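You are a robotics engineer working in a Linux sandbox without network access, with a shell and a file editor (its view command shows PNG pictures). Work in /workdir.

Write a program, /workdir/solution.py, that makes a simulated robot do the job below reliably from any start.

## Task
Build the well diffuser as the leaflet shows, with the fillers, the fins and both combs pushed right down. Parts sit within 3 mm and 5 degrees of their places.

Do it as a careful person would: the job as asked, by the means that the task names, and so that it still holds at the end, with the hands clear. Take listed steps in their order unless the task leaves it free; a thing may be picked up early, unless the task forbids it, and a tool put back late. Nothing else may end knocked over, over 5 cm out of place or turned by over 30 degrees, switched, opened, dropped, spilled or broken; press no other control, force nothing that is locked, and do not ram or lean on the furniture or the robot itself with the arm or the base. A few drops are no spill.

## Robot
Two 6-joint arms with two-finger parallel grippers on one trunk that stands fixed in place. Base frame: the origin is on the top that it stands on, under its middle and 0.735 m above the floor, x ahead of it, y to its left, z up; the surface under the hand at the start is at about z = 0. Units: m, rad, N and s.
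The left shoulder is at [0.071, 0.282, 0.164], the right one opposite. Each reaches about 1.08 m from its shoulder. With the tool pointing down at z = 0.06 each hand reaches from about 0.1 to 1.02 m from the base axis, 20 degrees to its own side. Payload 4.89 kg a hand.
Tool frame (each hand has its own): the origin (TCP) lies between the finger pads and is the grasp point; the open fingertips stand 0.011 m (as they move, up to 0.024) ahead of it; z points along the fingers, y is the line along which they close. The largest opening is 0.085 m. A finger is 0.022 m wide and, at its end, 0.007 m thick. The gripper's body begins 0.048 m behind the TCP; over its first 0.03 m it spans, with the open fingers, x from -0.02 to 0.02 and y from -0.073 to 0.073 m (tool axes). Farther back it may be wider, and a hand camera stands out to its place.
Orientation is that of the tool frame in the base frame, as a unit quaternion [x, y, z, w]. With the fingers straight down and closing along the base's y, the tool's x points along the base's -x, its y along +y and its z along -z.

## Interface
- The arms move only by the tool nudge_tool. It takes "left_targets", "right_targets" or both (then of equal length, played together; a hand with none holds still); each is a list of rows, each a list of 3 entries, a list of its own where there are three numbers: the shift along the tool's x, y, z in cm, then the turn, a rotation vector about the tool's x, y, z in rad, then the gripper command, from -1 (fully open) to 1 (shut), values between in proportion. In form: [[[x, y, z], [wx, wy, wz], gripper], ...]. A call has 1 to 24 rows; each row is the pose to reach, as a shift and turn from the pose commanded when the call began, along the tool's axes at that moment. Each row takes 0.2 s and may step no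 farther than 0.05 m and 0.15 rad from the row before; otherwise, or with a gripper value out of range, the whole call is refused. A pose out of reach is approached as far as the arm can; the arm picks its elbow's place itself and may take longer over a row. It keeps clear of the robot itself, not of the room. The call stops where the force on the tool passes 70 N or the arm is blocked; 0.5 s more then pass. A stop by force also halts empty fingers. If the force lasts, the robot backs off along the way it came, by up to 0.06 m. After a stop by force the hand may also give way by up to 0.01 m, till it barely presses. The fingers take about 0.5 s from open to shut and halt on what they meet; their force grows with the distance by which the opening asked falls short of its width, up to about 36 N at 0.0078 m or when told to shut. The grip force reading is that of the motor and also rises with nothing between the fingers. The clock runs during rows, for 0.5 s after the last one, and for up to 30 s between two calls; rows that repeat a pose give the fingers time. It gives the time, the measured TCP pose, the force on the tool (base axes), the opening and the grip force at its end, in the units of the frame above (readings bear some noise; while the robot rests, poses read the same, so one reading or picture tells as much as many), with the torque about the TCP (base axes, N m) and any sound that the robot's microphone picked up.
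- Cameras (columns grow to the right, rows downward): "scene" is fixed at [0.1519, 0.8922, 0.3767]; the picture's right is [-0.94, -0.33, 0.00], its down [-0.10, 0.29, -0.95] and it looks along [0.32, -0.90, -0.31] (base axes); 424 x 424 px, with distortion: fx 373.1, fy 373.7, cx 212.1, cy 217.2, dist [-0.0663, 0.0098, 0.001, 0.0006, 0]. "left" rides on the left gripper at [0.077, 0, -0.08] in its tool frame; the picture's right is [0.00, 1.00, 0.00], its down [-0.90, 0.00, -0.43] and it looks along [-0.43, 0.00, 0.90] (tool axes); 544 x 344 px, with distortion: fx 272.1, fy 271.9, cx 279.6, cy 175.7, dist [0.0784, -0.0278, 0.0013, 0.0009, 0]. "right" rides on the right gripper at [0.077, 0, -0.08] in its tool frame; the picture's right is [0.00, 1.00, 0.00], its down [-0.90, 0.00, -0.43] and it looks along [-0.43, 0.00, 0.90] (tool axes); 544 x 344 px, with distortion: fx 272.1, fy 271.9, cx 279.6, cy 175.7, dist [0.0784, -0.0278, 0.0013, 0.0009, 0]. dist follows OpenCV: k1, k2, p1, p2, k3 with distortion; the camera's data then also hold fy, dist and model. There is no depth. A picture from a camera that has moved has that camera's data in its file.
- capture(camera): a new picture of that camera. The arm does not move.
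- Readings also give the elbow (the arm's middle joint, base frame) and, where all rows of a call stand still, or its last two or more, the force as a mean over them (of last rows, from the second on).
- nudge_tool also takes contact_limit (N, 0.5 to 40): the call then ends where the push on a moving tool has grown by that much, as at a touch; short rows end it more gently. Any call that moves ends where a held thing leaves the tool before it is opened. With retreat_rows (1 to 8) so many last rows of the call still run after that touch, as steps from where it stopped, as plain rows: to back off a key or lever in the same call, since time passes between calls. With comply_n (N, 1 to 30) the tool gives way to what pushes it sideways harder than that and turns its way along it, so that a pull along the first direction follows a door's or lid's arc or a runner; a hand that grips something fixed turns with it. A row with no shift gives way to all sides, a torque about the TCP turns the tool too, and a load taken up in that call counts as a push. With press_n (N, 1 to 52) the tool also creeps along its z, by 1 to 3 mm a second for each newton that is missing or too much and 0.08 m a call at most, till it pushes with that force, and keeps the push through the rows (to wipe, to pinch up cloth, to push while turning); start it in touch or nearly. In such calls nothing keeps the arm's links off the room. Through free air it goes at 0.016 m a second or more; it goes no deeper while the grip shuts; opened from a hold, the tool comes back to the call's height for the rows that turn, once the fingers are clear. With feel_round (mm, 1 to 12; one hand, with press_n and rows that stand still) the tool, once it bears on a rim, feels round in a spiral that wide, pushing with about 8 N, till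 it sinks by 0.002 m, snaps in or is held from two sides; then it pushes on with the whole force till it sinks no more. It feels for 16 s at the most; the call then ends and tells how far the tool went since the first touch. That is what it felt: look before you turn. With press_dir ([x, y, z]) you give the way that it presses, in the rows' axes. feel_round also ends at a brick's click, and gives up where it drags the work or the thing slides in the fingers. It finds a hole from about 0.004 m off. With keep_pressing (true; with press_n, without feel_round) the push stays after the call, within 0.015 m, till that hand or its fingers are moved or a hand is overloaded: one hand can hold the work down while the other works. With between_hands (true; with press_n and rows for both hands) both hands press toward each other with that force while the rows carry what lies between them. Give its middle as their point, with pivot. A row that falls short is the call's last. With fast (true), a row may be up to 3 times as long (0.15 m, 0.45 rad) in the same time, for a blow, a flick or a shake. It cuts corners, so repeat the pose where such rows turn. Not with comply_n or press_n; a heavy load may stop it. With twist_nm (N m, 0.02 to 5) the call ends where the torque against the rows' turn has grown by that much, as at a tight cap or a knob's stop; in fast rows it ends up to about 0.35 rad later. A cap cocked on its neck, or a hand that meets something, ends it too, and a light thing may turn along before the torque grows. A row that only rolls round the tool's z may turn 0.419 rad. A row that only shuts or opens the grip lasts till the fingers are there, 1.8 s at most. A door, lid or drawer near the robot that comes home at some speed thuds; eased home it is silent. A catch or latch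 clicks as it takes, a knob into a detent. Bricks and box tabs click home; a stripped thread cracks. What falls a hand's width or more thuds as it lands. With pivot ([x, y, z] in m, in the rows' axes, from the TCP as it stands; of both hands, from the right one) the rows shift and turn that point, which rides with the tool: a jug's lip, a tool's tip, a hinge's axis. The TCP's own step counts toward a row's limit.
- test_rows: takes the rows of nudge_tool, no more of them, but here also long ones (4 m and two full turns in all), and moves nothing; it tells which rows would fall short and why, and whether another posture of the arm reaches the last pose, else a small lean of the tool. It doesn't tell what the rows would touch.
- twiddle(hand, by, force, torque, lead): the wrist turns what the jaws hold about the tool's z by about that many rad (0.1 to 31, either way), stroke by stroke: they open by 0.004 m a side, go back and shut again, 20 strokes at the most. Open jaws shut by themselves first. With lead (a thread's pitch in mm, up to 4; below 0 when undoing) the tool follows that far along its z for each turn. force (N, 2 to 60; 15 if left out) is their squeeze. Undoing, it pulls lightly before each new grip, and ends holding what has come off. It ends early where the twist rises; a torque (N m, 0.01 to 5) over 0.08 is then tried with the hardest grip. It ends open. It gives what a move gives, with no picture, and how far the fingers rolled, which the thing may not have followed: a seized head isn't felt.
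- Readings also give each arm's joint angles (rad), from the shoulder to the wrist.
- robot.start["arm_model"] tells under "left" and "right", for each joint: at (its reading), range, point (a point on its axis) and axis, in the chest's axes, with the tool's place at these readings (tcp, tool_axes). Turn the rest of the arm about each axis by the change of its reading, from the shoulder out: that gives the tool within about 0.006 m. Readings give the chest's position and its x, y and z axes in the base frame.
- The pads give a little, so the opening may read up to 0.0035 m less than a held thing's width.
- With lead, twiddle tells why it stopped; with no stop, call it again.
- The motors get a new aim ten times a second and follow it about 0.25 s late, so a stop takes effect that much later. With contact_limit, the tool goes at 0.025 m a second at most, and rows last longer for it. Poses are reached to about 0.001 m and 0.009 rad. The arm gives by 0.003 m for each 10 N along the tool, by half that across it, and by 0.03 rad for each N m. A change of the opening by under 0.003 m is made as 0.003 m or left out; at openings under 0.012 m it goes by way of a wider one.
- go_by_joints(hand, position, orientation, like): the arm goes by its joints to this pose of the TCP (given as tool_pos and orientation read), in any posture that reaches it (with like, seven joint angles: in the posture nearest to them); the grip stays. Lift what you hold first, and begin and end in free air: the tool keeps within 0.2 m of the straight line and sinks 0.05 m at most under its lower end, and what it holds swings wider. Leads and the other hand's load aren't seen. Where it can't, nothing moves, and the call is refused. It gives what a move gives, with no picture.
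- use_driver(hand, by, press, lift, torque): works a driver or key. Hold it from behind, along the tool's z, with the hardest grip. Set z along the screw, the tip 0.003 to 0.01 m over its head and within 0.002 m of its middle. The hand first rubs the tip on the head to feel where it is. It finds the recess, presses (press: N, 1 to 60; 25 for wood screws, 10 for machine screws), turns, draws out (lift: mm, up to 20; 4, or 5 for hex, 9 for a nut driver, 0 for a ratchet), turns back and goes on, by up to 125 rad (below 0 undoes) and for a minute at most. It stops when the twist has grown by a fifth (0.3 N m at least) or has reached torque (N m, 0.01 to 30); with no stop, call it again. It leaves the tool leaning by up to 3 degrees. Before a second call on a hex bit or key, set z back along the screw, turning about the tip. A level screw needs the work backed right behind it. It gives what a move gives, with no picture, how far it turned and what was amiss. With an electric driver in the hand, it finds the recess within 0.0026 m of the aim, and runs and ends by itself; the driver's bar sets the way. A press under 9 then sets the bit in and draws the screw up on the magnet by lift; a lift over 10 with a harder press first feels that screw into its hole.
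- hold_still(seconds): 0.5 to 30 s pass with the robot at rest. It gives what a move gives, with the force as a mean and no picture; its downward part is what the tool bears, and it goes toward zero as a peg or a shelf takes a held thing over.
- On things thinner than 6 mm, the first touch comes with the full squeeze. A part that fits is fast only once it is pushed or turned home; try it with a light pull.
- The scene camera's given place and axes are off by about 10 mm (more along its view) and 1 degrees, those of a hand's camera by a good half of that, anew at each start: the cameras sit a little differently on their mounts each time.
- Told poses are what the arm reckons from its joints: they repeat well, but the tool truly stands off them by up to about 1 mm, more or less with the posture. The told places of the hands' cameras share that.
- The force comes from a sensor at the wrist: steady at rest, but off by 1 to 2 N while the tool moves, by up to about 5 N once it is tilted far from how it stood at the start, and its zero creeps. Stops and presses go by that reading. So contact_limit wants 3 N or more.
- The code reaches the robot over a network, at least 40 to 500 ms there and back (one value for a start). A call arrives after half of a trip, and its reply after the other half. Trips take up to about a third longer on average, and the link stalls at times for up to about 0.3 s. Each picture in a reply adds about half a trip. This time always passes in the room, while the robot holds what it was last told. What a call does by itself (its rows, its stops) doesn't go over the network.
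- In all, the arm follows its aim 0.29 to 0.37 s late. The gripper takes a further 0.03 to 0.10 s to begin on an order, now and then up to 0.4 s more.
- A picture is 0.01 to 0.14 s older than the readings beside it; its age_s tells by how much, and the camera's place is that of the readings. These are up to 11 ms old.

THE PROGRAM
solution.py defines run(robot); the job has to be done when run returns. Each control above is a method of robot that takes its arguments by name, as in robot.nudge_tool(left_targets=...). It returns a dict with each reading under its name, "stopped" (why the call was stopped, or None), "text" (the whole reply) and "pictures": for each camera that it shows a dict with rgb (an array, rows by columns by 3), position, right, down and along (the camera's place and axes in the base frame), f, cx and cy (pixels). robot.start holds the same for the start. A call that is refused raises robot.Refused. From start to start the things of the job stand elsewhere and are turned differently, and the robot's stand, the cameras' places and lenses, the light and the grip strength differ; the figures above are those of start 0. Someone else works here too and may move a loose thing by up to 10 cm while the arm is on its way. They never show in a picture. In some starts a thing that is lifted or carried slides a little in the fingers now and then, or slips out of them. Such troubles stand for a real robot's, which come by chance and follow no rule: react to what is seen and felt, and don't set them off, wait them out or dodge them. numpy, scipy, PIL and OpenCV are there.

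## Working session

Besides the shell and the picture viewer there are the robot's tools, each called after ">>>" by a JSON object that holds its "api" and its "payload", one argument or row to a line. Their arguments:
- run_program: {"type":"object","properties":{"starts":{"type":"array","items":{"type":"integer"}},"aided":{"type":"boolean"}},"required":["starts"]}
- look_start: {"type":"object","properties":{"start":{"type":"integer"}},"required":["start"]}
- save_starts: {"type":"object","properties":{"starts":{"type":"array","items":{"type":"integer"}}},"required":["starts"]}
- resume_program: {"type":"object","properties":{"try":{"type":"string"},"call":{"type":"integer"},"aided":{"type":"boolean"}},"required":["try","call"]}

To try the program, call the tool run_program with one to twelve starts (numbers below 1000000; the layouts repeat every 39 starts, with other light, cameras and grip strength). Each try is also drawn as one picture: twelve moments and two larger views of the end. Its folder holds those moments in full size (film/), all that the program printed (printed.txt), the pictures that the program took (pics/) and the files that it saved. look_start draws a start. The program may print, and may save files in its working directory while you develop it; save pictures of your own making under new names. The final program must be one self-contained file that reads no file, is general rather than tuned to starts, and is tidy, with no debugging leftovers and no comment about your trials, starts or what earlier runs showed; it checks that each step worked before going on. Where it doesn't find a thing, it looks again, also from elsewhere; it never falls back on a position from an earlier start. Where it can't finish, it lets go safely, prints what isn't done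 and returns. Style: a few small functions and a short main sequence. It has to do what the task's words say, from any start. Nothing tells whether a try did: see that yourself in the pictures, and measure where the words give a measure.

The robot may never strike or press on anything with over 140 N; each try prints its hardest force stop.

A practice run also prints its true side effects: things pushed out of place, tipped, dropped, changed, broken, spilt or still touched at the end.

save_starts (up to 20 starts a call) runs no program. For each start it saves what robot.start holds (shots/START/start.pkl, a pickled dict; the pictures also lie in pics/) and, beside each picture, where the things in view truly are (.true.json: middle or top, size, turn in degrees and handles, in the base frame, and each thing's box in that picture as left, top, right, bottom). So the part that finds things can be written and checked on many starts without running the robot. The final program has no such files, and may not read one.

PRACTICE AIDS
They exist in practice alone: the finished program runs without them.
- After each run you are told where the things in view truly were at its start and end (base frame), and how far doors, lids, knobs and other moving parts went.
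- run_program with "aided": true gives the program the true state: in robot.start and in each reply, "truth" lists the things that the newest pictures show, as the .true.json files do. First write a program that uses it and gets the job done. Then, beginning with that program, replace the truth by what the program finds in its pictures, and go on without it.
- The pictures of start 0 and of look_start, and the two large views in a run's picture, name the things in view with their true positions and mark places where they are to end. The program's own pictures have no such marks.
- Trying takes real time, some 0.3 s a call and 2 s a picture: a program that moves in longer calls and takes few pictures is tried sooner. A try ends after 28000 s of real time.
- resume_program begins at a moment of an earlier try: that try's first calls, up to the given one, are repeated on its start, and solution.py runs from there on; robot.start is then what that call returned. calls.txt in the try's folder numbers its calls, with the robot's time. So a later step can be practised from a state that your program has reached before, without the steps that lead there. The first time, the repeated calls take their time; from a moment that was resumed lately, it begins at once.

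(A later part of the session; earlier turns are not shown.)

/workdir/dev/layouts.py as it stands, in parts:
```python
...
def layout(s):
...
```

```bash
cd /workdir; cat src/e_bench.py
```

```text
# ---------------------------------------------------------------- the bench

SURVEY = [(0.3, 0.25), (0.28, -0.2), (0.4, -0.35), (0.25, -0.7), (0.4, 0.05), (0.12, -0.12), (0.3, 0.6)]
ROUND_TRIP = [(0, 0.35, 0.42, 0), (0.6, 0.3, 0.3, -0.08), (1.4, 0.3, 0.24, 0), (0, -0.1, 0.24, 0.06),  # yaw, pitch, distance, aside
              (-1.3, 0.3, 0.24, 0), (-0.6, 0, 0.26, 0), (-1.5, -0.25, 0.28, 0), (1.5, -0.25, 0.28, 0)]
MAST = (0.0, 0.0)


class Bench:
    """What is known of the things on the bench, and the two arms that work there."""

    def __init__(self, robot):
        self.arms = [Arm(robot, "left"), Arm(robot, "right")]
        self.board = None
        self.fitted = []  # in the board's frame
        self.loose = []
        self.stray = None  # a part that has fallen
        self.stands = {}

    def assembly(self):
        return [] if self.board is None else [box.moved(self.board) for box in (BOARD, *self.fitted)]

    def solids(self, without=None):
        return [box for box in (*self.assembly(), *self.loose, *self.stands.values(), self.stray) if box and box is not without]

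    def other(self, arm):
        return self.arms[arm is self.arms[0]]

    def nearest_first(self, at):
        return sorted(self.arms, key=lambda arm: np.linalg.norm(arm.base - at[:2]))

    # ------------------------------------------------------------ room to move

    def shoulder_free(self, arm, headings, without=None):
        """Whether the shoulder's housing misses the tall parts while the arm turns through these headings."""
        swept = np.array([(*arm.shoulder(h), 0.077) for h in (arm.heading(arm.aim), *np.linspace(min(headings), max(headings), 50))])
        gaps = [box.distance(swept) for box in self.solids(without) if box.height > 0.077]
        return all(gap.min() > min(0.028, gap[0] - 0.002) for gap in gaps)

    def load_free(self, arm, way, load):
        """Whether a held part misses the robot's own columns along a way."""
        other = self.other(arm)
        columns = [MAST, arm.base, other.base, other.shoulder(other.heading(other.tool))]
        for A, B in zip(way, way[1:]):
            for T in (between(A, B, s) for s in (0.33, 0.67, 1)):
                box = load.moved(T)
                spots = [(*spot, box.place[2, 3]) for spot in (*columns, arm.shoulder(arm.heading(T)))]
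                if box.distance(spots).min() < 0.08:
                    return False
        return True

    def hand_room(self, T, width, without=None):
        """The least gap between the hand and the bench top or any known thing."""
        hand = [box.moved(T) for box in hand_boxes(width)]
        gaps = [box.corners()[:, 2].min() for box in hand]
        for thing in self.solids(without):
            if thing.distance(T[:3, 3]) < 0.2:
                points = thing.edges(thing.place[:3, 3] + (0, 0, 1))[:, :3]
                gaps += [min(box.distance(points).min(), thing.distance(box.corners()).min()) for box in hand]
        return min(gaps)

    def clearing(self, way, load):
        """The height of the hand at which a held part just clears the things along a way."""
        spots = np.vstack([np.linspace(A[:3, 3], B[:3, 3], 4) for A, B in zip(way, way[1:])]) * (1, 1, 0)
        reach = np.linalg.norm(load.corners(), axis=1).max()
        top = max([box.height for box in self.solids() if box.distance(spots).min() < reach + 0.04], default=0)
        hang = max(T[2, 3] - load.moved(T).corners()[:, 2].min() for T in way)
        return top + hang + 0.02 + 0.12 * load.size[0]

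    def way_to(self, arm, goal, height=TRAVEL_HEIGHT, load=None, beyond=(), without=None):
        """A way that the arm can take to a pose and on through some more, or None."""
        def route(height, by_hub):
            hub = arm.facing(-0.3 * arm.out, 0.4, height + 0.05)
            return arm.route(hub, height) + arm.route(goal, height, hub) if by_hub else arm.route(goal, height)

        if any(past_wall(T) for T in (goal, *beyond)):
            return None
        for by_hub in (False, True):
            way = route(height, by_hub)
            if load is not None:
                way = route(self.clearing(way, load), by_hub)
            whole = [*way, *beyond]
            if not self.shoulder_free(arm, [arm.heading(T) for T in whole], without):
                return None
            if max(map(past_wall, way)) > past_wall(arm.aim) + 0.01:
                continue
            if (load is None or self.load_free(arm, whole, load)) and arm.reaches(whole):
                return way
        return None

    def travel(self, arm, goal, height=TRAVEL_HEIGHT, load=None):
        way = self.way_to(arm, goal, height, load)
        return way is not None and arm.move(*way)

    def park(self, arm, turn=1.3):
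        """Swing an arm up and outwards, as far as its shoulder has room."""
        if arm.parked == turn:
            return
        now = arm.heading(arm.tool)
        if self.board is None:
            heading = arm.out * max(arm.out * now, 0)
        else:
            headings = arm.out * np.arange(turn, -0.5, -0.1)
            heading = next((h for h in headings if self.shoulder_free(arm, [now, h - 0.05, h + 0.05])), now)
        if not any(self.travel(arm, arm.facing(heading, 0.46, HIGH), height) for height in (0.3, TRAVEL_HEIGHT, HIGH)):
            raise Stuck(f"the {arm.side} arm cannot make room")
        arm.parked = turn

    def take_over(self, arm, turn=1.3):
        self.park(self.other(arm), turn)

    # ------------------------------------------------------------ finding things

    def overviews(self, first=None):
        """Pictures from high up, over one spot after another."""
        for x, y in ([] if first is None else [first[:2]]) + SURVEY:
            spot = min(x, 0.41 - 0.12 * abs(y)), y
            for arm in self.nearest_first(np.array(spot)):
                self.take_over(arm)
                arm.opening = 0.016
                if any(self.travel(arm, aimed((*spot, 0), 0.54, yaw, 0.35), 0.32) for yaw in (0, -1.0 * arm.out)):
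                    yield arm, arm.look()
                    break

    def views_round(self, arm, at):
        """Pictures of a spot from several sides."""
        arm.opening = 0.016
        towards = np.arctan2(*(at[:2] - arm.base)[::-1])
        for yaw, pitch, distance, aside in ROUND_TRIP:
            if self.travel(arm, aimed(apply(flat(*at, towards), (0, aside, 0)), distance, towards + yaw, pitch), 0.16):
                yield arm.look()

    def spot_board(self, view):
        """Take the empty board's rough pose from a picture that shows enough of it."""
        mask = ndimage.grey_closing(evidence(view, "beech"), 9)
        for near, _ in blobs(view, mask > 0.7, BOARD_TOP, 0.1):
            score, place = locate(view, mask, [BOARD], near, 0.12, HALF_TURN, 0.004, 0.012)
            note("board outline", score)  #D
            if score > 0.5 and fit_board(view, place, [], [], (0.01, 0.01, 0.02, 1e-6, 1e-6, 0.1), (5, 4, 3, 2))[0] > 0.5:
                self.board = place
                return True
        return False

    def spot_parts(self, view, kind):
        """Add the parts of a kind that a picture shows to the loose ones."""
        known = [box for box in self.solids() if getattr(box, "kind", None) != kind and box is not self.stands.get(kind)]
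        count = self.missing(kind) if kind in ROWS else 1
        for score, place in sorted(sightings(view, kind, count, known), key=lambda sighting: -sighting[0]):
            parts = [part.moved(place) for part in standing(kind, count)]
            if score < 0.5 or not self.missing(kind) or any(box.distance(parts[0].place[:3, 3]) < 0.01 for box in self.loose):
                continue
            share = 1
            if kind not in ROWS:
                parts[0].place, share, _ = fit_pose(view, parts[0].own_edges, parts[0].place, LEVEL, known, (3, 2, 2))
            note("sighting", kind, score, share, place[:2, 3])  #D
            if share > 0.65:
                self.loose += parts
                if kind in ROWS and count == ROWS[kind][0]:
                    self.stands[kind] = Box(ROWS[kind][2], place @ shift(z=ROWS[kind][2][2] / 2))

    def missing(self, kind):
        return sum(want == kind for want, _ in LEAFLET) - sum(part.kind == kind for part in (*self.fitted, *self.loose))

    def survey(self):
        """Find the board, learn from it how the cameras sit, and find the parts."""
        seen = []
        for arm, view in self.overviews():
            seen.append((arm, view))
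            if self.board is None and not self.spot_board(view):
                continue
            while seen:
                arm, view = seen.pop()
                self.calibrate(arm)
                view.mount = arm.mount
                for kind in ("fin", "comb", "low filler", "middling filler", "high filler"):
                    if self.missing(kind):
                        self.spot_parts(view, kind)
            if not any(self.missing(kind) for kind in KINDS):
                break
        if self.board is None:
            raise Stuck("the board was not found")
        if "fin" in self.stands:
            self.search("fin", self.stands["fin"].place[:3, 3])

    def search(self, kind, first=None):
        """Forget where the parts of a kind were and look until at least one is found."""
        for _, view in self.overviews(first):
            self.loose = [part for part in self.loose if part.kind != kind]
            self.spot_parts(view, kind)
            if any(part.kind == kind for part in self.loose):
                return
        raise Stuck(f"no {kind} was found")

    def find_stray(self, kind, near, likely):
        """Look from all round for a part that has fallen near some spot."""
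        self.stray = None
        for _ in range(3):
            views = []
            for arm in self.nearest_first(near):
                if len(views) < 5 and np.linalg.norm(arm.base - near[:2]) < 0.85 and self.calibrate(arm):
                    self.take_over(arm)
                    views += self.views_round(arm, np.array([*near[:2], 0.03]))
            if len(views) < 2:
                break
            if np.linalg.norm(self.board[:2, 3] - near[:2]) < 0.25:
                self.sight_board(views[0])
            part, score = locate_stray(views, kind, self.solids(), near, likely)
            note("stray", score, part.place[:3, 3], part.place[2, :3]); true_stray(part)  #D
            if score > 0.6 and np.linalg.norm(part.place[:2, 3] - near[:2]) < 0.1:
                self.stray = part
                return
            near = part.place[:3, 3]
        raise Stuck(f"a fallen {kind} was not found")

    def calibrate(self, arm):
        """Look at the board from several sides to learn how this hand's camera sits."""
        if arm.calibrated or np.linalg.norm(self.board[:2, 3] - arm.base) > 0.85:
            return arm.calibrated
        self.take_over(arm)
        views = []
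        for view in self.views_round(arm, apply(self.board, (0, 0, BOARD_TOP))):
            if views or self.fitted or self.spot_board(view):
                board, share, _ = calibrate(views + [view], self.board, self.fitted)
                note("calibrating", arm.side, len(views), share, board[:2, 3], yaw_of(board), (inv(CAMERA_MOUNT) @ view.mount)[:3, 3] * 1e3)  #D
                views = views + [view] if share > 0.85 else []
                if views:
                    self.board, arm.mount = board, view.mount
            if len(views) == 5:
                break
        arm.calibrated = len(views) >= 4
        return arm.calibrated

    def sight_board(self, view, hidden=()):
        """Measure the board anew, which may have been moved; False if the picture does not show it well."""
        mask, outline = evidence(view, "any", hidden), self.board
        for reach, turn in ((0.11, 0.5), (0.05, 0.2), (0.02, 0.08)):
            yaws = yaw_of(outline) + np.linspace(-turn, turn, 11)
            _, outline = locate(view, mask, [BOARD, *self.fitted], outline[:2, 3], reach, yaws, 0.0025, 0.012)
        share, board = fit_board(view, self.board, self.fitted, hidden, LEVEL, (4, 2, 2))
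        if apart(BOARD, outline, board) > 0.012:
            share, board = max((share, board), fit_board(view, outline, self.fitted, hidden, LEVEL, (8, 4, 2, 2)), key=lambda fit: fit[0])
        note("board", share, "outline %.0f" % (apart(BOARD, outline, board) * 1e3), (inv(self.board) @ board)[:2, 3] * 1e3, yaw_of(inv(self.board) @ board) * 1e3)  #D
        if share > (0.55 if apart(BOARD, outline, board) < 0.012 else 0.75):
            self.board = board
            return True
        return False

    def sight_part(self, view, part):
        """Measure a standing part anew from close by; False if it is not about where it was."""
        hidden = self.assembly()
        score, place = locate_one(view, part, hidden)
        others = [box for box in self.solids(part) if box not in self.stands.values()]
        place, share, loose = fit_part(view, Part(part.kind, place), LEVEL, others)
        note("part", part.kind, score, share, loose[[0, 1, 5]] * 1e3, (inv(part.place) @ place)[:2, 3] * 1e3, yaw_of(inv(part.place) @ place) * 1e3)  #D
        if score > 0.5 and share > 0.6 and loose[0] < 0.002:
            part.place = place
            return True
        return False
```

```bash
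cd /workdir; cat src/a_base.py src/b_vision.py
```

```text
import cv2
import numpy as np
from scipy import ndimage
from scipy.optimize import least_squares
from scipy.spatial.transform import Rotation

FULL_OPENING = 0.085
CAMERA_TILT = np.radians(25.5)


def pose(at=(0, 0, 0), turn=(0, 0, 0)):
    """A 4 x 4 pose from a place and a rotation vector."""
    T = np.eye(4)
    T[:3, :3] = Rotation.from_rotvec(turn).as_matrix()
    T[:3, 3] = at
    return T


def flat(x, y, z, yaw):
    return pose((x, y, z), (0, 0, yaw))


def shift(x=0.0, y=0.0, z=0.0):
    return pose((x, y, z))


def inv(T):
    return np.linalg.inv(T)


def apply(T, points):
    return np.asarray(points) @ T[:3, :3].T + T[:3, 3]


def turn_of(T):
    return Rotation.from_matrix(T[:3, :3]).as_rotvec()


def yaw_of(T):
    """Heading of a pose, read from its y axis so that it ignores pitch."""
    return np.arctan2(-T[0, 1], T[1, 1])


def wrap(angle):
    return (angle + np.pi) % (2 * np.pi) - np.pi


def hand_down(at, yaw=0.0, pitch=0.0, roll=0.0):
    """The tool pointing down; at yaw 0 it closes along y with its camera on the -x side."""
    T = pose(at)
    T[:3, :3] = Rotation.from_euler("ZYX", [yaw, np.pi + pitch, -roll]).as_matrix()
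    return T


def between(A, B, s):
    T = A @ pose(turn=s * turn_of(inv(A) @ B))
    T[:3, 3] = (1 - s) * A[:3, 3] + s * B[:3, 3]
    return T


CAMERA_MOUNT = pose((0.077, 0, -0.08), (0, -CAMERA_TILT, 0)) @ pose(turn=(0, 0, np.pi / 2))


# ---------------------------------------------------------------- shapes

CORNERS = np.array([[x, y, z] for x in (-0.5, 0.5) for y in (-0.5, 0.5) for z in (-0.5, 0.5)])


class Box:
    """A block of some size whose middle has some pose."""

    def __init__(self, size, place):
        self.size, self.place = np.array(size, float), place

    def moved(self, T):
        return Box(self.size, T @ self.place)

    def corners(self):
        return apply(self.place, CORNERS * self.size)

    @property
    def height(self):
        return self.corners()[:, 2].max()

    def hides(self, eye, points):
        """Which of the points it covers from the eye."""
        back = inv(self.place)
        eye = apply(back, eye)
        rays = apply(back, points) - eye + 1e-12
        ends = (-self.size / 2 - eye) / rays, (self.size / 2 - eye) / rays
        enter, leave = np.minimum(*ends).max(1), np.maximum(*ends).min(1)
        return (enter < leave) & (enter < 1) & (leave > 0)

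    def distance(self, points):
        outside = np.abs(apply(inv(self.place), points)) - self.size / 2
        return np.linalg.norm(np.maximum(outside, 0), axis=-1)

    def edges(self, eye):
        """Its edges that face the eye."""
        eye = apply(inv(self.place), eye)
        found = []
        for axis in range(3):
            for side in CORNERS[CORNERS[:, axis] < 0] * 2:
                if any(side[k] * eye[k] > self.size[k] / 2 for k in range(3) if k != axis):
                    start = side * self.size / 2
                    found.append(edge(*apply(self.place, [start, start + np.eye(3)[axis] * self.size])))
        return np.vstack(found)


def apart(box, A, B):
    """How far a box's corners lie apart between two poses."""
    return np.linalg.norm(apply(A, CORNERS * box.size) - apply(B, CORNERS * box.size), axis=1).max()


def edge(start, end, brighter=(0, 0, 0), spacing=0.004):
    """Samples of a straight edge: rows of point, direction and, if known, its brighter side."""
    start, end = np.array(start), np.array(end)
    length = np.linalg.norm(end - start)
    n = max(int(length / spacing), 2)
    inset = min(0.002 / length, 0.4)
    points = start + np.linspace(inset, 1 - inset, n)[:, None] * (end - start)
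    return np.hstack([points, np.tile((end - start) / length, (n, 1)), np.tile(brighter, (n, 1))])


def finger_boxes(opening):
    boxes = []
    for side in (-1, 1):
        boxes.append(Box((0.024, 0.016, 0.075), shift(0, side * (opening / 2 + 0.0075), -0.0125)))
        boxes.append(Box((0.036, 0.024, 0.07), shift(0, side * (opening / 2 + 0.014), -0.047)))
        boxes.append(Box((0.04, 0.04, 0.05), shift(0, side * 0.045, -0.06)))
    return boxes


# ---------------------------------------------------------------- pictures

class View:
    """A picture from a hand's camera, in linear light and balanced on the bench top."""

    def __init__(self, picture, mount, opening):
        told = np.eye(4)
        told[:3] = np.column_stack([picture[key] for key in ("right", "down", "along", "position")])
        self.tool = told @ inv(CAMERA_MOUNT)
        self.mount = mount
        self.lens = np.array([[picture["f"], 0, picture["cx"]], [0, picture["fy"], picture["cy"]], [0, 0, 1]])
        self.distortion = np.array(picture["dist"], float)
        self.fingers = [box.moved(self.tool) for box in finger_boxes(opening)]
        light = (picture["rgb"].astype(np.float32) / 255) ** GAMMA + 1e-3
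        red, green, blue = cv2.split(np.log(cv2.blur(light, (3, 3))))
        tint = np.dstack([red - green, blue - green, green])
        self.white = bench_tint(tint)
        self.warm, self.cool, self.bright = cv2.split(tint - self.white)
        self.light = cv2.GaussianBlur(light / np.exp(self.white[2] + (*self.white[:1], 0, self.white[1])), (0, 0), 0.6)
        self.light = self.light.astype(np.float32)

    @property
    def camera(self):
        return self.tool @ self.mount

    @property
    def eye(self):
        return self.camera[:3, 3]

    def project(self, points):
        seen = apply(inv(self.camera), points)
        x, y = np.moveaxis(seen[..., :2] / np.maximum(seen[..., 2:], 1e-3), -1, 0)
        k1, k2, p1, p2, k3 = self.distortion
        r = np.minimum(x * x + y * y, 2.0)
        gain = 1 + r * (k1 + r * (k2 + r * k3))
        gain = gain + 2 * p1 * np.clip(y, -2, 2) + 2 * p2 * np.clip(x, -2, 2)
        bent = np.stack([x * gain + p2 * r, y * gain + p1 * r], -1)
        return np.clip(bent * np.diag(self.lens)[:2] + self.lens[:2, 2], -1e4, 1e4)

    def ground(self, pixel, height):
        """Where a pixel's ray meets a level plane."""
        x, y = cv2.undistortPoints(np.array([[pixel]], float), self.lens, self.distortion)[0, 0]
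        ray = self.camera[:3, :3] @ (x, y, 1)
        return self.eye + ray * (height - self.eye[2]) / min(ray[2], -1e-3)

    def inside(self, pixels, margin=2):
        return np.all((pixels > margin) & (pixels < np.array(self.warm.shape[::-1]) - 1 - margin), -1)

    def covered(self, boxes):
        """Mask of the pixels that these boxes take up."""
        mask = np.zeros(self.warm.shape, np.uint8)
        for box in boxes:
            points = apply(box.place, LATTICE * box.size)
            points = points[apply(inv(self.camera), points)[:, 2] > 0.01]
            if len(points) > 2:
                cv2.fillConvexPoly(mask, cv2.convexHull(self.project(points).round().astype(np.int32)), 1)
        return mask > 0

    def wood(self, kind):
        """Mask of the pixels that have the colour of a kind of wood."""
        warm, cool, bright = self.warm, self.cool, self.bright
        rules = {
            "beech": lambda: (warm > 0.3) & (warm < 0.62) & (cool < -0.7 * warm) & (cool > -1.5 * warm) & (bright > -1.5),
            "yellow": lambda: (warm > 0.55) & (warm < 1.15) & (cool < -1.1) & (bright > -3),
            "red": lambda: (warm > 1.1) & (cool > -0.75 * warm),
            "walnut": lambda: (warm > 0.45) & (warm < 1.15) & (cool < -0.15) & (cool > -1.1 * warm) & (bright < -1.5),
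            "walnut top": lambda: self.wood("walnut") & (bright > -3.1),
            "ply": lambda: (warm > 0.1) & (warm < 0.55) & (cool < -0.18) & (cool < -1.25 * warm),
            "ply top": lambda: (warm > 0.1) & (warm < 0.36) & (cool < -0.16) & (bright > -1.1),
            "any": lambda: (warm > 0.1) & (cool < -0.16),
        }
        return rules[kind]()


LATTICE = np.stack(np.meshgrid(*[np.linspace(-0.5, 0.5, 5)] * 3), -1).reshape(-1, 3)
GAMMA = 2.2


def bench_tint(tint):
    """The commonest pale, nearly grey colour of a picture."""
    pale = tint[(np.abs(tint[..., 0]) < 0.3) & (np.abs(tint[..., 1] + 0.15) < 0.35) & (tint[..., 2] > -2.2)]
    return np.median(pale, 0) if len(pale) else np.zeros(3, np.float32)


def sample(image, pixels, outside=0.0):
    pixels = pixels.astype(np.float32)
    return cv2.remap(image, pixels[..., 0], pixels[..., 1], cv2.INTER_LINEAR, borderValue=(outside,) * 4)


def locate(view, evidence, boxes, near, reach, yaws, cell, rim=0.008):
    """Slide and turn the outline of upright boxes over a mask; gives the best match and its pose."""
    corners = [box.corners() for box in boxes]
    top = max(c[:, 2].max() for c in corners)
    eye = view.eye - (*near[:2], 0)
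    outlines = []
    for yaw in yaws:
        turned = apply(flat(0, 0, 0, yaw), np.array(corners))
        outlines.append(eye[:2] + (turned - eye)[..., :2] * (top - eye[2]) / (turned[..., 2:] - eye[2]))
    half, slack = int((np.abs(outlines).max() + rim) / cell) + 2, int(reach / cell)
    ticks = np.arange(-half - slack, half + slack + 1) * cell
    grid = np.dstack([*np.meshgrid(near[0] + ticks, near[1] + ticks), np.full((len(ticks),) * 2, top)])
    chart = sample(evidence, view.project(grid), 0.5)
    disc = cv2.getStructuringElement(cv2.MORPH_ELLIPSE, (2 * round(rim / cell) + 1,) * 2)
    best = -1.0, None
    for yaw, outline in zip(yaws, outlines):
        body = np.zeros((2 * half + 1,) * 2, np.uint8)
        for points in outline:
            cv2.fillConvexPoly(body, cv2.convexHull(((points / cell + half) * 16).astype(np.int32)), 1, shift=4)
        ring = cv2.dilate(body, disc) - body
        stencil = (body / body.sum() - 0.8 * ring / ring.sum()).astype(np.float32)
        _, score, _, (column, row) = cv2.minMaxLoc(cv2.matchTemplate(chart, stencil, cv2.TM_CCORR))
        if score > best[0]:
            best = score, flat(near[0] + (column - slack) * cell, near[1] + (row - slack) * cell, 0, yaw)
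    return best


def match_edges(view, samples, place, others, reach):
    """For each visible edge sample, the edge found across it in the picture."""
    points = apply(place, samples[:, :3])
    pixels = view.project(points)
    visible = view.inside(pixels, 3)
    for box in [*view.fingers, *others]:
        visible &= ~box.hides(view.eye, points)
    samples, points, pixels = samples[visible], points[visible], pixels[visible]
    if len(samples) == 0:
        return np.zeros((0, 3)), np.zeros((0, 2)), np.zeros((0, 2)), 0
    along, brighter = (view.project(points + 1e-3 * samples[:, k:k + 3] @ place[:3, :3].T) - pixels for k in (3, 6))
    along /= np.linalg.norm(along, axis=1, keepdims=True) + 1e-9
    across = along[:, ::-1] * (1, -1)
    sign = np.sign(np.sum(across * brighter, 1).round(6))[:, None]
    steps = np.arange(-reach - 1, reach + 1.1, 0.5)
    line = pixels[:, None] + steps[:, None] * across[:, None]
    profile = np.mean([sample(view.light, line + k * along[:, None]) for k in (-1, 0, 1)], 0)
    slope = (profile[:, 2:] - profile[:, :-2])
    level = profile.mean(1, keepdims=True)
    strength = np.linalg.norm(slope / (level + 0.3 * level.mean(2, keepdims=True)), axis=2)
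    contrast = np.linalg.norm(slope / (profile[:, 2:] + profile[:, :-2] + 0.02), axis=2)
    contrast *= slope[..., 1] * sign >= 0
    peaks = (strength[:, 1:-1] >= strength[:, :-2]) & (strength[:, 1:-1] > strength[:, 2:])
    merit = peaks * contrast[:, 1:-1] * np.exp(-0.5 * (steps[2:-2] / reach) ** 2)
    rows, k = np.arange(len(samples)), merit.argmax(1)
    before, at, after = (strength[rows, k + j] for j in range(3))
    offset = steps[k + 2] + 0.25 * (before - after) / np.minimum(before - 2 * at + after, -1e-9)
    found = pixels + offset[:, None] * across
    good = (merit[rows, k] > 0.04) & view.inside(found)
    return samples[good, :3], found[good], across[good], len(samples)


def align(views, edges, others, unpack, spread, reaches):
    """Adjust some parameters until a thing's edges lie on those in the pictures.

    unpack turns the parameters into the thing's pose, spread is how far each may plausibly go.
    Gives the pose, the share of edge samples that fit, and how well each parameter is fixed."""
    spread = np.array(spread)
    x = np.zeros(len(spread))

    def misfit(x):
        place = unpack(x * spread)
        return np.concatenate([np.sum((view.project(apply(place, points)) - found) * across, 1)
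                               for view, (points, found, across, _) in zip(views, matches)] + [0.3 * x])

    for reach in reaches:
        place = unpack(x * spread)
        matches = [match_edges(view, edges(apply(inv(place), view.eye)), place, others(place), reach) for view in views]
        fit = least_squares(misfit, x, loss="cauchy", f_scale=max(reach / 5, 0.4), diff_step=None, max_nfev=15)
        x = fit.x
    share = np.sum(np.abs(fit.fun[:-len(x)]) < 0.8) / max(sum(match[3] for match in matches), 20)
    return unpack(x * spread), share, spread * np.sqrt(np.diag(np.linalg.pinv(fit.jac.T @ fit.jac)))
```

```bash
cd /workdir; cat src/c_things.py src/c_ustrays.py; cat dev/inject.py dev/trace.py
```

```text
# ---------------------------------------------------------------- the board

BOARD = Box((0.276, 0.152, 0.018), shift(z=0.009))
BOARD_TOP = 0.018
PITCH = 0.034
GROOVE_WIDTH, GROOVE_LENGTH, GROOVE_FLOOR = 0.0048, 0.131, 0.008
GROOVES = (np.arange(8) - 3.5) * PITCH
HALF_TURN = np.radians(np.arange(0, 180, 4.0))


def groove_edges(x):
    found = []
    for side in (-1, 1):
        wall, end = x + side * GROOVE_WIDTH / 2, side * GROOVE_LENGTH / 2
        found.append(edge((wall, -0.062, BOARD_TOP), (wall, 0.062, BOARD_TOP), (side, 0, 0), 0.008))
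        found.append(edge((x - 0.002, end, BOARD_TOP), (x + 0.002, end, BOARD_TOP), (0, side, 0), 0.0013))
    return np.vstack(found)


def assembly_model(fitted):
    """The edges of the board with some parts in it as seen from an eye, and what may hide them when it lies at a pose."""
    plates = [part for part in fitted if part.thin]
    grooves = [groove_edges(x) for x in GROOVES if not any(abs(part.place[0, 3] - x) < 0.001 for part in plates)]
    cores = [Box(part.size - 0.0005, part.place) for part in fitted] + dowels(np.eye(4))

    def edges(eye):
        found = [BOARD.edges(eye), *grooves]
        for part in plates:
            samples = part.edges(eye)
            found.append(samples[~part.in_notch(apply(inv(part.place), samples[:, :3]))])
        found = np.vstack(found)
        return found[found[:, 2] > BOARD_TOP - 1e-6]

    return edges, lambda place: [box.moved(place) for box in cores]


def dowels(board):
    return [Box((0.009, 0.009, 0.013), board @ shift(well * PITCH, y, 0.0255))
            for well in (-3, -1, 0, 1, 3) for y in (-0.03, 0.03)]


def blobs(view, mask, height, least):
    """Middle and radius, on a level plane, of the patches of a mask that are big enough."""
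    labels, _ = ndimage.label(mask)
    for k, window in enumerate(ndimage.find_objects(labels)):
        if np.sum(labels[window] == k + 1) > 30:
            rows, columns = window
            ends = np.array([view.ground((c, r), height) for c in (columns.start, columns.stop) for r in (rows.start, rows.stop)])
            radius = np.linalg.norm(ends - ends.mean(0), axis=1).max()
            if least < radius < 0.5:
                yield ends.mean(0), radius


def evidence(view, kind, hidden=()):
    return np.where(view.covered([*view.fingers, *hidden]), 0.5, view.wood(kind)).astype(np.float32)


def calibrate(views, board, fitted):
    """Where the camera really sits on the hand, and the board, from several views of the board."""
    mount = views[-1].mount

    def unpack(x):
        for view in views:
            view.mount = mount @ pose(x[3:6], x[6:])
        return board @ flat(x[0], x[1], 0, x[2])

    spread = [0.02, 0.02, 0.05] + [0.005, 0.005, 0.03] + [0.005] * 3
    return align(views, *assembly_model(fitted), unpack, spread, (10, 7, 4, 2, 2))


def fit_board(view, guess, fitted, hidden, spread, reaches):
    """The best fit of the board's edges from a guess, or from a little beside it; gives the share that fits and the pose."""
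    edges, cores = assembly_model(fitted)
    fits = []
    for x, y in ((0, 0), (-0.004, 0), (0.004, 0), (0, -0.003), (0, 0.003)):
        place, share, _ = align([view], edges, lambda place: [*cores(place), *hidden],
                                lambda change: guess @ shift(x, y) @ pose(change[:3], change[3:]), spread, reaches)
        fits.append((share, place))
        if share > 0.78:
            break
    return max(fits, key=lambda fit: fit[0])


# ---------------------------------------------------------------- the parts

KINDS = {  # size (long side first, then the gripped one), wood, height of the middle as laid out
    "low filler": ((0.1, 0.029, 0.024), "yellow", 0.012),
    "middling filler": ((0.1, 0.029, 0.036), "red", 0.018),
    "high filler": ((0.1, 0.029, 0.048), "walnut", 0.024),
    "fin": ((0.13, 0.004, 0.074), "ply", 0.045),
    "comb": ((0.266, 0.006, 0.064), "walnut", 0.040),
}
ROWS = {"fin": (8, 0.028, (0.08, 0.23, 0.026)), "comb": (2, 0.036, (0.16, 0.064, 0.026))}  # count, spacing, stand


class Part(Box):
    def __init__(self, kind, place, held=False):
        super().__init__(KINDS[kind][0], place)
        self.kind, self.wood, self.thin, self.held = kind, KINDS[kind][1], kind in ROWS, held

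    def moved(self, T):
        return Part(self.kind, T @ self.place, self.held)

    def top(self):
        """Its upper face, as a box with no height."""
        return Box((*self.size[:2], 0), self.place @ shift(z=self.size[2] / 2))

    def in_notch(self, points):
        """Which of some points, given in its own frame, lie where the wood is cut away."""
        x, z = points[..., 0], points[..., 2]
        if self.kind == "fin":
            return (np.abs(np.abs(x) - 0.054) < 0.0045) & (z > 0.005)
        if self.kind == "comb":
            return (np.abs(x % PITCH - PITCH / 2) < 0.0035) & (z < 0)
        return np.zeros(x.shape, bool)

    def cuts(self):
        """Points in its notches or holes, in its own frame."""
        if self.kind == "fin":
            return np.array([(x, 0, z) for x in (-0.054, 0.054) for z in (0.012, 0.022, 0.032)])
        if self.kind == "comb":
            return np.array([(x, 0, z) for x in GROOVES for z in (-0.008, -0.02)])
        return np.array([(x, 0, -self.size[2] / 2) for x in (-0.03, 0.03)])

    def outline(self, eye):
        """Samples of all its outer edges, in its own frame."""
        samples = Box(self.size, np.eye(4)).edges(eye)
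        return samples[~self.in_notch(samples[:, :3])]

    def own_edges(self, eye):
        """Edge samples in its own frame; of a thin part only those round the top."""
        if not self.thin:
            return self.outline(eye)
        x, y, z = self.size / 2
        runs = [(-0.048, 0.048), (-x, -0.0594), (0.0594, x)] if self.kind == "fin" else [(-x, x)]
        sides = [edge((a, s * y, z), (b, s * y, z), spacing=0.003) for a, b in runs for s in (-1, 1)]
        return np.vstack(sides + [self.marks(eye)])

    def marks(self, eye):
        """The edges across a thin part's ends, which tell how it lies in its own plane."""
        x, y, z = self.size / 2
        found = []
        for s in (-1, 1):
            beyond = s * eye[0] - x
            across = [(x, z, 0)]  # how far out, how high, and whether it is brighter outside
            if self.kind == "fin":
                across += [(0.0594, z, 1), (0.0486, z, 0)] + [(x, -z, -1)] * int(self.held and beyond > 0.001)
            else:
                across += [(x, -z, 1)] * int(beyond > 0.001)
            if s * eye[0] > 0 or (beyond > -0.23 and not self.held):
                found += [edge((s * out, -y, up), (s * out, y, up), (s * side, 0, 0), y / 3) for out, up, side in across]
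        return np.vstack(found)


def fit_pose(view, edges, place, spread, others, reaches):
    """Refine a pose on one picture; spread gives the freedom along and about its own axes."""
    return align([view], edges, lambda _: others, lambda x: place @ pose(x[:3], x[3:]), spread, reaches)


LEVEL = (0.01, 0.01, 1e-6, 1e-6, 1e-6, 0.1)


def standing(kind, count):
    """One filler, or a row of fins or combs, as laid out about the origin."""
    spacing = ROWS[kind][1] if kind in ROWS else 0
    return [Part(kind, shift(0, (k - (count - 1) / 2) * spacing, KINDS[kind][2])) for k in range(count)]


def locate_parts(view, parts, near, reach, yaws, hidden):
    """Match a group of standing parts, given about the origin, to a picture near some place."""
    thin, wood = parts[0].thin, parts[0].wood
    mask = evidence(view, wood + " top" * thin, hidden)
    boxes = [part.top() for part in parts] if thin else parts
    score, place = locate(view, mask, boxes, near, reach, yaws, 0.002)
    yaws = yaw_of(place) + np.radians(np.arange(-4, 4.1, 1))
    return locate(view, mask, boxes, place[:2, 3], 0.006, yaws, 0.001)


def sightings(view, kind, count, hidden):
    """Scored guesses at where a kind of part stands in a picture."""
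    parts = standing(kind, count)
    mask = view.wood(parts[0].wood) & ~view.covered([*view.fingers, *hidden])
    mask = ndimage.binary_closing(ndimage.binary_opening(mask, iterations=2 - parts[0].thin), iterations=3)
    length = parts[0].size[0]
    for near, radius in blobs(view, mask, KINDS[kind][2], 0.25 * length):
        yield locate_parts(view, parts, near, max(radius - 0.4 * length, 0.03) + 0.03 * parts[0].thin, HALF_TURN, hidden)


def locate_one(view, part, hidden):
    """Match one standing part to a picture, close to where it is thought to be."""
    alone = part.moved(inv(flat(*part.place[:2, 3], 0, yaw_of(part.place))))
    mask = evidence(view, part.wood + " top" * part.thin, hidden)
    yaws = yaw_of(part.place) + np.radians(np.arange(-6, 6.1, 0.5 if part.thin else 2))
    box, reach, rim = (alone.top(), 0.012, 0.005) if part.thin else (alone, 0.025, 0.008)
    score, place = locate(view, mask, [box], part.place[:2, 3], reach, yaws, 0.0008, rim)
    return score, place @ alone.place


def best_shift(view, part, samples, alongs, ups=(0,), pitches=(0,), stiffness=2):
    """Of many shifts and turns of a part in its own plane, the one that puts these edges where the picture has some."""
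    light = np.log(view.light + 0.04)
    light[view.covered(view.fingers)] = np.nan
    pixels = view.project(apply(part.place, samples[:, :3]))
    along, brighter = (view.project(apply(part.place, samples[:, :3] + 1e-3 * samples[:, k:k + 3])) - pixels for k in (3, 6))
    across = 1.2 * along[:, ::-1] * (1, -1) / np.linalg.norm(along, axis=1, keepdims=True)
    sign = np.sign(np.sum(across * brighter, 1).round(6))
    moves = np.array([(x, 0, z) for x in alongs for z in ups])
    best = -np.inf, part.place
    for pitch in pitches:
        turned = pose(turn=(0, pitch, 0))
        pixels = view.project(apply(part.place, apply(turned, samples[:, :3]) + moves[:, None]))
        step = np.nan_to_num(sample(light, pixels + across, np.nan) - sample(light, pixels - across, np.nan))
        contrast = (1 - 1 / (1 + np.linalg.norm(step, axis=2) / 0.4)) * np.where(sign == 0, 1, sign * np.sign(step[..., 1]))
        scores = contrast.mean(1) - np.abs(moves) @ (stiffness, 0, 5) - 0.3 * abs(pitch)
        if scores.max() > best[0]:
            best = scores.max(), part.place @ shift(*moves[scores.argmax()]) @ turned
    return best[1]


def fit_part(view, part, spread, others, slide=0.012, stiffness=2):
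    """Refine an upright part's pose on one picture."""
    place = part.place
    if part.thin:
        marks = part.marks(apply(inv(place), view.eye))
        place = best_shift(view, part, marks, np.arange(-slide, slide, 0.0002), stiffness=stiffness)
    return fit_pose(view, part.own_edges, place, spread, others, (3, 2, 2) if part.thin else (6, 4, 2, 2))


def fit_held(view, held):
    """The pose in the hand of a part that may have slid; a thin one shows only how it lies lengthwise."""
    part = Part(held.kind, view.tool @ held.place, True)
    if part.thin:
        place, share, _ = fit_part(view, part, (0.001, 0.0003, 1e-6, 1e-6, 1e-6, 1e-6), [], 0.006, 20)
    else:
        place = best_shift(view, part, part.own_edges(apply(inv(part.place), view.eye)), np.arange(-0.008, 0.008, 0.0006),
                           np.arange(-0.009, 0.003, 0.0006), np.arange(-0.15, 0.151, 0.01))
        place, share, _ = fit_pose(view, part.own_edges, place, (0.002, 0.0002, 0.002, 1e-6, 0.02, 1e-6), [], (2, 2, 2))
    note("held", share, "change", (inv(part.place) @ place)[:3, 3] * 1e3, turn_of(inv(part.place) @ place)[1] * 1e3)  #D
    return Part(held.kind, inv(view.tool) @ place)


def home(kind, x=0.0, y=0.0):
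    """A part's pose in the board's frame."""
    foot = GROOVE_FLOOR if kind == "fin" else BOARD_TOP
    return flat(x, y, foot + KINDS[kind][0][2] / 2, 0 if kind == "comb" else np.pi / 2)


LEAFLET = [(kind, home(kind, side * well * PITCH)) for kind, well in (("low filler", 3), ("middling filler", 1)) for side in (-1, 1)]
LEAFLET += [("high filler", home("high filler"))]
LEAFLET += [("fin", home("fin", x)) for x in GROOVES]
LEAFLET += [("comb", home("comb", y=side * 0.054)) for side in (-1, 1)]


# ---------------------------------------------------------------- a part that has fallen

UPSIDE_DOWN = pose(turn=(np.pi, 0, 0))


def unexplained(view, wood, known):
    """Per pixel, how much its colour speaks for or against a stray part of this wood."""
    own = view.wood(wood)
    gain = np.where(own, 1, -1).astype(np.float32)
    for box in known:
        area = ndimage.binary_dilation(view.covered([box]), iterations=2)
        gain[area & ~own] = np.maximum(gain[area & ~own], -0.3)
        if own[area].sum() > 0.45 * area.sum():
            gain[area & own] = 0.1
    gain[view.covered(view.fingers)] = 0
    return cv2.GaussianBlur(gain, (0, 0), 1.5)


def cover(views, gains, size, turns, spots):
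    """For many poses of a block, how well its faces cover the unexplained wood in all pictures."""
    steps = [(np.arange(n) + 0.5) / n - 0.5 for n in np.ceil(size / np.maximum(size / 8, 0.01)).astype(int)]
    total = 0
    for axis in range(3):
        face = np.stack(np.meshgrid(*steps[:axis], [0.5], *steps[axis + 1:]), -1).reshape(-1, 3) * size @ turns.transpose(0, 2, 1)
        for view, gain in zip(views, gains):
            facing = np.sum(turns[:, :, axis] * (view.eye - spots), 1) / np.linalg.norm(view.eye - spots, axis=1) ** 3 * view.eye[2] ** 2
            points = spots[:, None] + np.sign(facing)[:, None, None] * face
            total += sample(gain, view.project(points)).mean(1) * np.abs(facing) * size.min() / size[axis]
    return total / len(views)


def best_cover(views, gains, size, near, reach, chance):
    """Breed poses of a block about some spot towards the one that covers best."""
    n = 1500
    rolls = np.where(chance.random(n) < 0.6, chance.integers(2, size=n) * np.pi / 2, chance.uniform(0, np.pi, n))
    turns = Rotation.from_euler("ZX", np.column_stack([chance.uniform(0, np.pi, n), rolls])).as_matrix()
    spots = chance.uniform((-reach, -reach, -0.1), (reach, reach, 0.1), (n, 3)) + (*near[:2], 0)
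    for stride in np.geomspace(0.02, 0.0015, 14):
        spots[:, 2] = np.maximum(spots[:, 2], np.abs(turns[:, 2]) @ size / 2)
        scores = cover(views, gains, size, turns, spots) - 0.5 * np.linalg.norm(spots[:, :2] - near[:2], axis=1)
        parents = np.repeat(np.argsort(-scores)[:40], 12)
        noise = stride * chance.normal(size=(2, len(parents), 3)) * chance.random((2, len(parents), 1))
        noise[:, 0] = 0
        spots, turns = spots[parents] + noise[0], Rotation.from_rotvec(25 * noise[1]).as_matrix() @ turns[parents]
    return pose(spots[0], Rotation.from_matrix(turns[0]).as_rotvec())


def cut_contrast(views, part, hidden):
    """How clearly a part's notches or holes show where they should; a middling value if no picture can tell."""
    points = part.cuts()
    contrasts = []
    for view in views:
        eye = apply(inv(part.place), view.eye)
        if (abs(eye[1]) if part.thin else -eye[2]) > 0.5 * np.linalg.norm(eye):
            light = np.log(view.light + 0.002)
            light[view.covered([*view.fingers, *hidden])] = np.nan
            left, cut, right = sample(light, view.project(apply(part.place, [points + (x, 0, 0) for x in (-0.008, 0, 0.008)])), np.nan)
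            contrasts += [*np.minimum(np.linalg.norm(cut - left, axis=1), np.linalg.norm(cut - right, axis=1))]
    contrasts = np.array(contrasts)[np.isfinite(contrasts)]
    return np.median(contrasts) if len(contrasts) else 0.4


def right_way_up(views, part, hidden=()):
    ways = [part, Part(part.kind, part.place @ UPSIDE_DOWN)]
    note("  cuts", [round(float(cut_contrast(views, way, hidden)), 2) for way in ways])  #D
    return max(ways, key=lambda way: cut_contrast(views, way, hidden))


def laid_flat(part):
    """A part that lies about flat on the bench top, set quite flat."""
    axis = np.abs(part.place[2, :3]).argmax()
    if np.abs(part.corners()[:, 2] - part.size[axis] / 2).max() > part.size[axis] / 2 + 0.004:
        return part
    up = part.place[:3, axis] * np.sign(part.place[2, axis])
    place = pose(turn=np.cross(up, (0, 0, 1))) @ part.place
    place[:3, 3] = *part.place[:2, 3], part.size[axis] / 2
    return Part(part.kind, place)


def locate_stray(views, kind, known, near, likely):
    """A part in any pose near a spot or at some likely ones, and how sure that is."""
    def fit(guess):
        place, share, _ = align(views, part.outline, lambda _: cores, lambda x: guess @ pose(x[:3], x[3:]), [0.005] * 3 + [0.1] * 3, (6, 4, 2, 2))
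        covering = cover(views, gains, part.size, place[None, :3, :3], place[None, :3, 3])[0]
        clash = sum(np.mean(box.distance(apply(place, LATTICE * part.size * 0.8)) == 0) for box in known if isinstance(box, Part))
        note("  stray?", share, covering, clash, place[:3, 3], place[2, :3])  #D
        return share + 0.5 * min(covering, 0.6) - 2 * clash, place

    part, chance = Part(kind, np.eye(4)), np.random.default_rng(len(views))
    gains = [unexplained(view, part.wood, known) for view in views]
    cores = [Box(box.size - 0.003, box.place) for box in known]
    guesses = [*likely, *(best_cover(views, gains, part.size, near, reach, chance) for reach in (0.06, 0.1, 0.15, 0.25))]
    best = max(map(fit, guesses), key=lambda found: found[0])
    if not part.thin:
        best = max(best, *(fit(best[1] @ pose(turn=(k * np.pi / 4, 0, 0))) for k in (1, 2, 3)), key=lambda found: found[0])
    return right_way_up(views, laid_flat(Part(kind, best[1]))), best[0]


# practice only: let go of parts in mid air to rehearse the recovery
_ODDS = {0.029: 0.15, 0.004: 0.6, 0.006: 0.9}
_ROWS = (1, 22)
_rng = None
_grip, _rows = Arm.grip, Arm.move
def _grip2(self, width):
    global _rng
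    _rng = _rng or np.random.default_rng(int(abs(self.robot.start["left_tool_pos"][0]) * 1e4) + _SEED)
    ok = _grip(self, width)
    again = getattr(Arm, "_just", False)
    self._left = _rng.integers(*_ROWS) if ok and not again and _rng.random() < _ODDS.get(round(width, 3), 0) else None
    return ok
Arm.grip = _grip2
_install = install
def install(*a):
    Arm._just = False; _install(*a)
_init = Arm.__init__
def _init2(self, robot, side):
    class R:
        start, Refused = robot.start, robot.Refused
        def __getattr__(s, n): return getattr(robot, n)
        def nudge_tool(s, **kw):
            key = side + "_targets"; rows = kw[key]
            if self.holding and getattr(self, "_left", None) is not None and "press_n" not in kw:
                if self._left >= len(rows): self._left -= len(rows)
                else:
                    j, g = self._left, 1 - 2 * (self.width + 0.01) / FULL_OPENING; self._left = None; Arm._just = True
                    rows = rows + [rows[-1]] * 3
                    r = robot.nudge_tool(**{key: (rows[:j] + [[x[0], x[1], g] for x in rows[j:j + 3]])[:24]})
                    self.opening = (1 - g) / 2 * FULL_OPENING
                    note("INJECTED at row", j, "of", len(rows) - 3)
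                    return dict(r, stopped="the held thing left the tool", text="the held thing left the tool")
            return robot.nudge_tool(**kw)
    _init(self, R(), side)
Arm.__init__ = _init2
_SEED = 0


import pickle as _pk, zlib as _z, traceback as _tb
_run = run
_CALLS = []; _NOTES = []; _ECHO = False
def note(*a):
    def f(x):
        if isinstance(x, np.ndarray): return np.array2string(x, precision=3 if np.abs(x).max() < 1.0 and x.size<4 else 1, suppress_small=True)
        if isinstance(x, (float, np.floating)): return '%.3g' % x
        return str(x)
    _NOTES.append(' '.join(['[%d]' % len(_CALLS), *map(f, a)]))
    if _ECHO: print(_NOTES[-1])
def truth(arm, held):
    T = [t for t in _CALLS[-1][2].get('truth', []) if held.kind.split()[-1] in t['name']]
    if T:
        t = min(T, key=lambda t: np.linalg.norm(t['centre'] - arm.tool[:3, 3])); P = arm.tool @ held.place
        note('true in hand', apply(inv(P), t['centre']) * 1e3, 'tilt', t['tilt'])
def leans(arm):
    note('leans', [t['tilt'] for t in _CALLS[-1][2].get('truth', []) if t['name'] == 'plywood fin' and t['tilt']])
class _Proxy:
    def __init__(self, robot): self._r = robot; self.start = robot.start; self.Refused = robot.Refused
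    def __getattr__(self, name):
        def call(**kw):
            try: r = getattr(self._r, name)(**kw)
            except self.Refused as e:
                _CALLS.append((name, kw, ('refused', str(e)))); note('REFUSED', name, str(e)[:150]); raise
            _CALLS.append((name, kw, r))
            t = r.get('text', '')
            for line in t.split('\n'):
                if any(w in line for w in ('sound', 'thud', 'click', 'left the', 'slipped', 'heard')): note('TEXT', line[:200])
            return r
        return call
def run(robot):
    try: _run(_Proxy(robot))
    except Exception: print(_tb.format_exc())
    finally: open('notes.txt', 'w').write('\n'.join(_NOTES) + '\n'); _pk.dump((robot.start, _CALLS), open('calls.pkl', 'wb'))
def true_stray(part):
    T = [t for c in _CALLS[-8:] if isinstance(c[2], dict) for t in c[2].get('truth', []) if part.kind in t['name'].replace(' well', '')]
    if T:
        t = min(T, key=lambda t: np.linalg.norm(t['centre'] - part.place[:3, 3]))
        note('true stray off', (t['centre'] - part.place[:3, 3]) * 1e3, 'tilt', t['tilt'], 'mine %.0f' % np.degrees(np.arccos(np.clip(part.place[2, 2], -1, 1))), t['foot_top_z'])
```

```bash
cd /workdir/dev; cat sub.py n.sh s.sh d.sh; cat layouts.py | head -40; ls ../runs | tail -20
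```

```text
def sub(f,a,b):
    f='/workdir/src/'+f if '/' not in f else f
    s=open(f).read(); assert s.count(a)==1,(f,a,s.count(a)); open(f,'w').write(s.replace(a,b))
def swap(f,start,end,b):
    """replace from the line that starts with start up to (not including) end"""
    f='/workdir/src/'+f
    s=open(f).read(); assert s.count(start)==1,(start,s.count(start)); i=s.index(start); j=s.index(end,i+len(start)) if end else len(s)
    open(f,'w').write(s[:i]+b+s[j:])
#!/bin/bash
# n.sh [run] : notes of a run (newest by default)
d=${1:-$(ls -d /workdir/runs/*/ | tail -1)}; [ -d "$d" ] || d=$(ls -d /workdir/runs/*$1 | tail -1); sed 's/  */ /g; s/\[ /[/g; s/ \]/]/g' $d/notes.txt | cut -c1-170
#!/bin/bash
# s.sh N : short digest of all runs of batch N
for d in /workdir/runs/$1_*/; do echo "$(basename $d): $(grep -c '\] check' $d/notes.txt) checks, $(wc -l < $d/calls.txt) calls; $(tr '\n' ' ' < $d/printed.txt | tail -c 200)"; done
#!/bin/bash
# d.sh run : the story of the drops in a run
grep -E 'INJECTED|DROPPED|stray|==.*grip -?[12]|cuts|move ended|TEXT|drag' /workdir/runs/$1/notes.txt | grep -v 'stray?' | cut -c1-130
import json,pickle,numpy as np,glob
def layout(s):
    th={}
    for c in ['scene','left','right']:
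        for t in json.load(open(f'/workdir/shots/{s}/pics/000_{c}.true.json'))['things']:
            th[(t['name'],tuple(np.round(t['centre'],2)))]=t
    for f in glob.glob('/workdir/runs/01[01]_start*/log.pkl'):
        if int(f.split('start')[1].split('/')[0])%39==s:
            L=pickle.load(open(f,'rb'))
            for t in L[0].get('all',[]):
                if not any(u['name']==t['name'] and np.linalg.norm(np.subtract(u['centre'],t['centre']))<0.012 for u in th.values()): th[(t['name'],tuple(np.round(t['centre'],2)))]=t
    return list(th.values())
if __name__=='__main__':
  for s in range(39):
    T=layout(s); st=pickle.load(open(f'/workdir/shots/{s}/start.pkl','rb'))
    def near(name,b):
        P=[np.array(t['centre'][:2])+u*t['size'][0]/2*np.array([np.cos(np.radians(t['yaw'])),np.sin(np.radians(t['yaw']))]) for t in T if name in t['name'] for u in np.linspace(-1,1,9)]
        if not P: return '   -   '
        d=np.array(P)-b; r=np.linalg.norm(d,axis=1); k=r<0.23
        return f'{r.min():.2f}'+(f" az {np.degrees(np.arctan2(d[k,1],d[k,0])).min():.0f}..{np.degrees(np.arctan2(d[k,1],d[k,0])).max():.0f}" if k.any() else '')
    B=[t for t in T if 'board' in t['name']]
    print(s,'n',len(T),'finL',near('fin',(.06,.42)),'finR',near('fin',(.06,-.42)),'comb',near('comb',(.06,-.42)),'B',B and (B[0]['centre'][:2],B[0]['yaw']),'hL %.2f hR %.2f'%(-st['left_joint angles'][0],-st['right_joint angles'][0]), np.round(st['left_tool_pos'],2),np.round(st['right_tool_pos'],2))
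028_start1
028_start10
028_start11
028_start19
028_start2
028_start3
028_start5
028_start7
028_start8
028_start9
029_start2
030_start0
031_start0
031_start3
031_start7
031_start9
032_start0
032_start3
032_start7
032_start9
```

```bash
cd /workdir/dev; cat > t26.py <<'E'
from layouts import *
import cv2
im=np.full((5*300,8*230,3),255,np.uint8)
for s in range(39):
    ox,oy=(s%8)*230,(s//8)*300
    def P(x,y): return (int(ox+15+ (x+0.05)*220),int(oy+150-y*180))
    cv2.rectangle(im,(ox,oy),(ox+229,oy+299),(200,200,200))
    for b in ((0.06,.42),(0.06,-.42),(0,0)): cv2.circle(im,P(*b),12,(90,90,90),-1)
    for t in layout(s):
        c=np.array(t['centre'][:2]); a=np.radians(t['yaw']); u=np.array([np.cos(a),np.sin(a)]); v=np.array([-u[1],u[0]])
        pts=np.array([P(*(c+i*u*t['size'][0]/2+j*v*t['size'][1]/2)) for i,j in((1,1),(1,-1),(-1,-1),(-1,1))])
        n=t['name']; col=(0,0,255) if 'filler' in n else (0,160,0) if 'fin' in n else (255,0,0) if 'comb' in n else (0,140,255) if 'board' in n else (0,0,0)
        cv2.polylines(im,[pts],True,col,1)
    cv2.putText(im,str(s),(ox+200,oy+20),0,0.5,(0,0,0))
cv2.imwrite('m.png',im)
E
python3 t26.py
```

```text
(no output)
```

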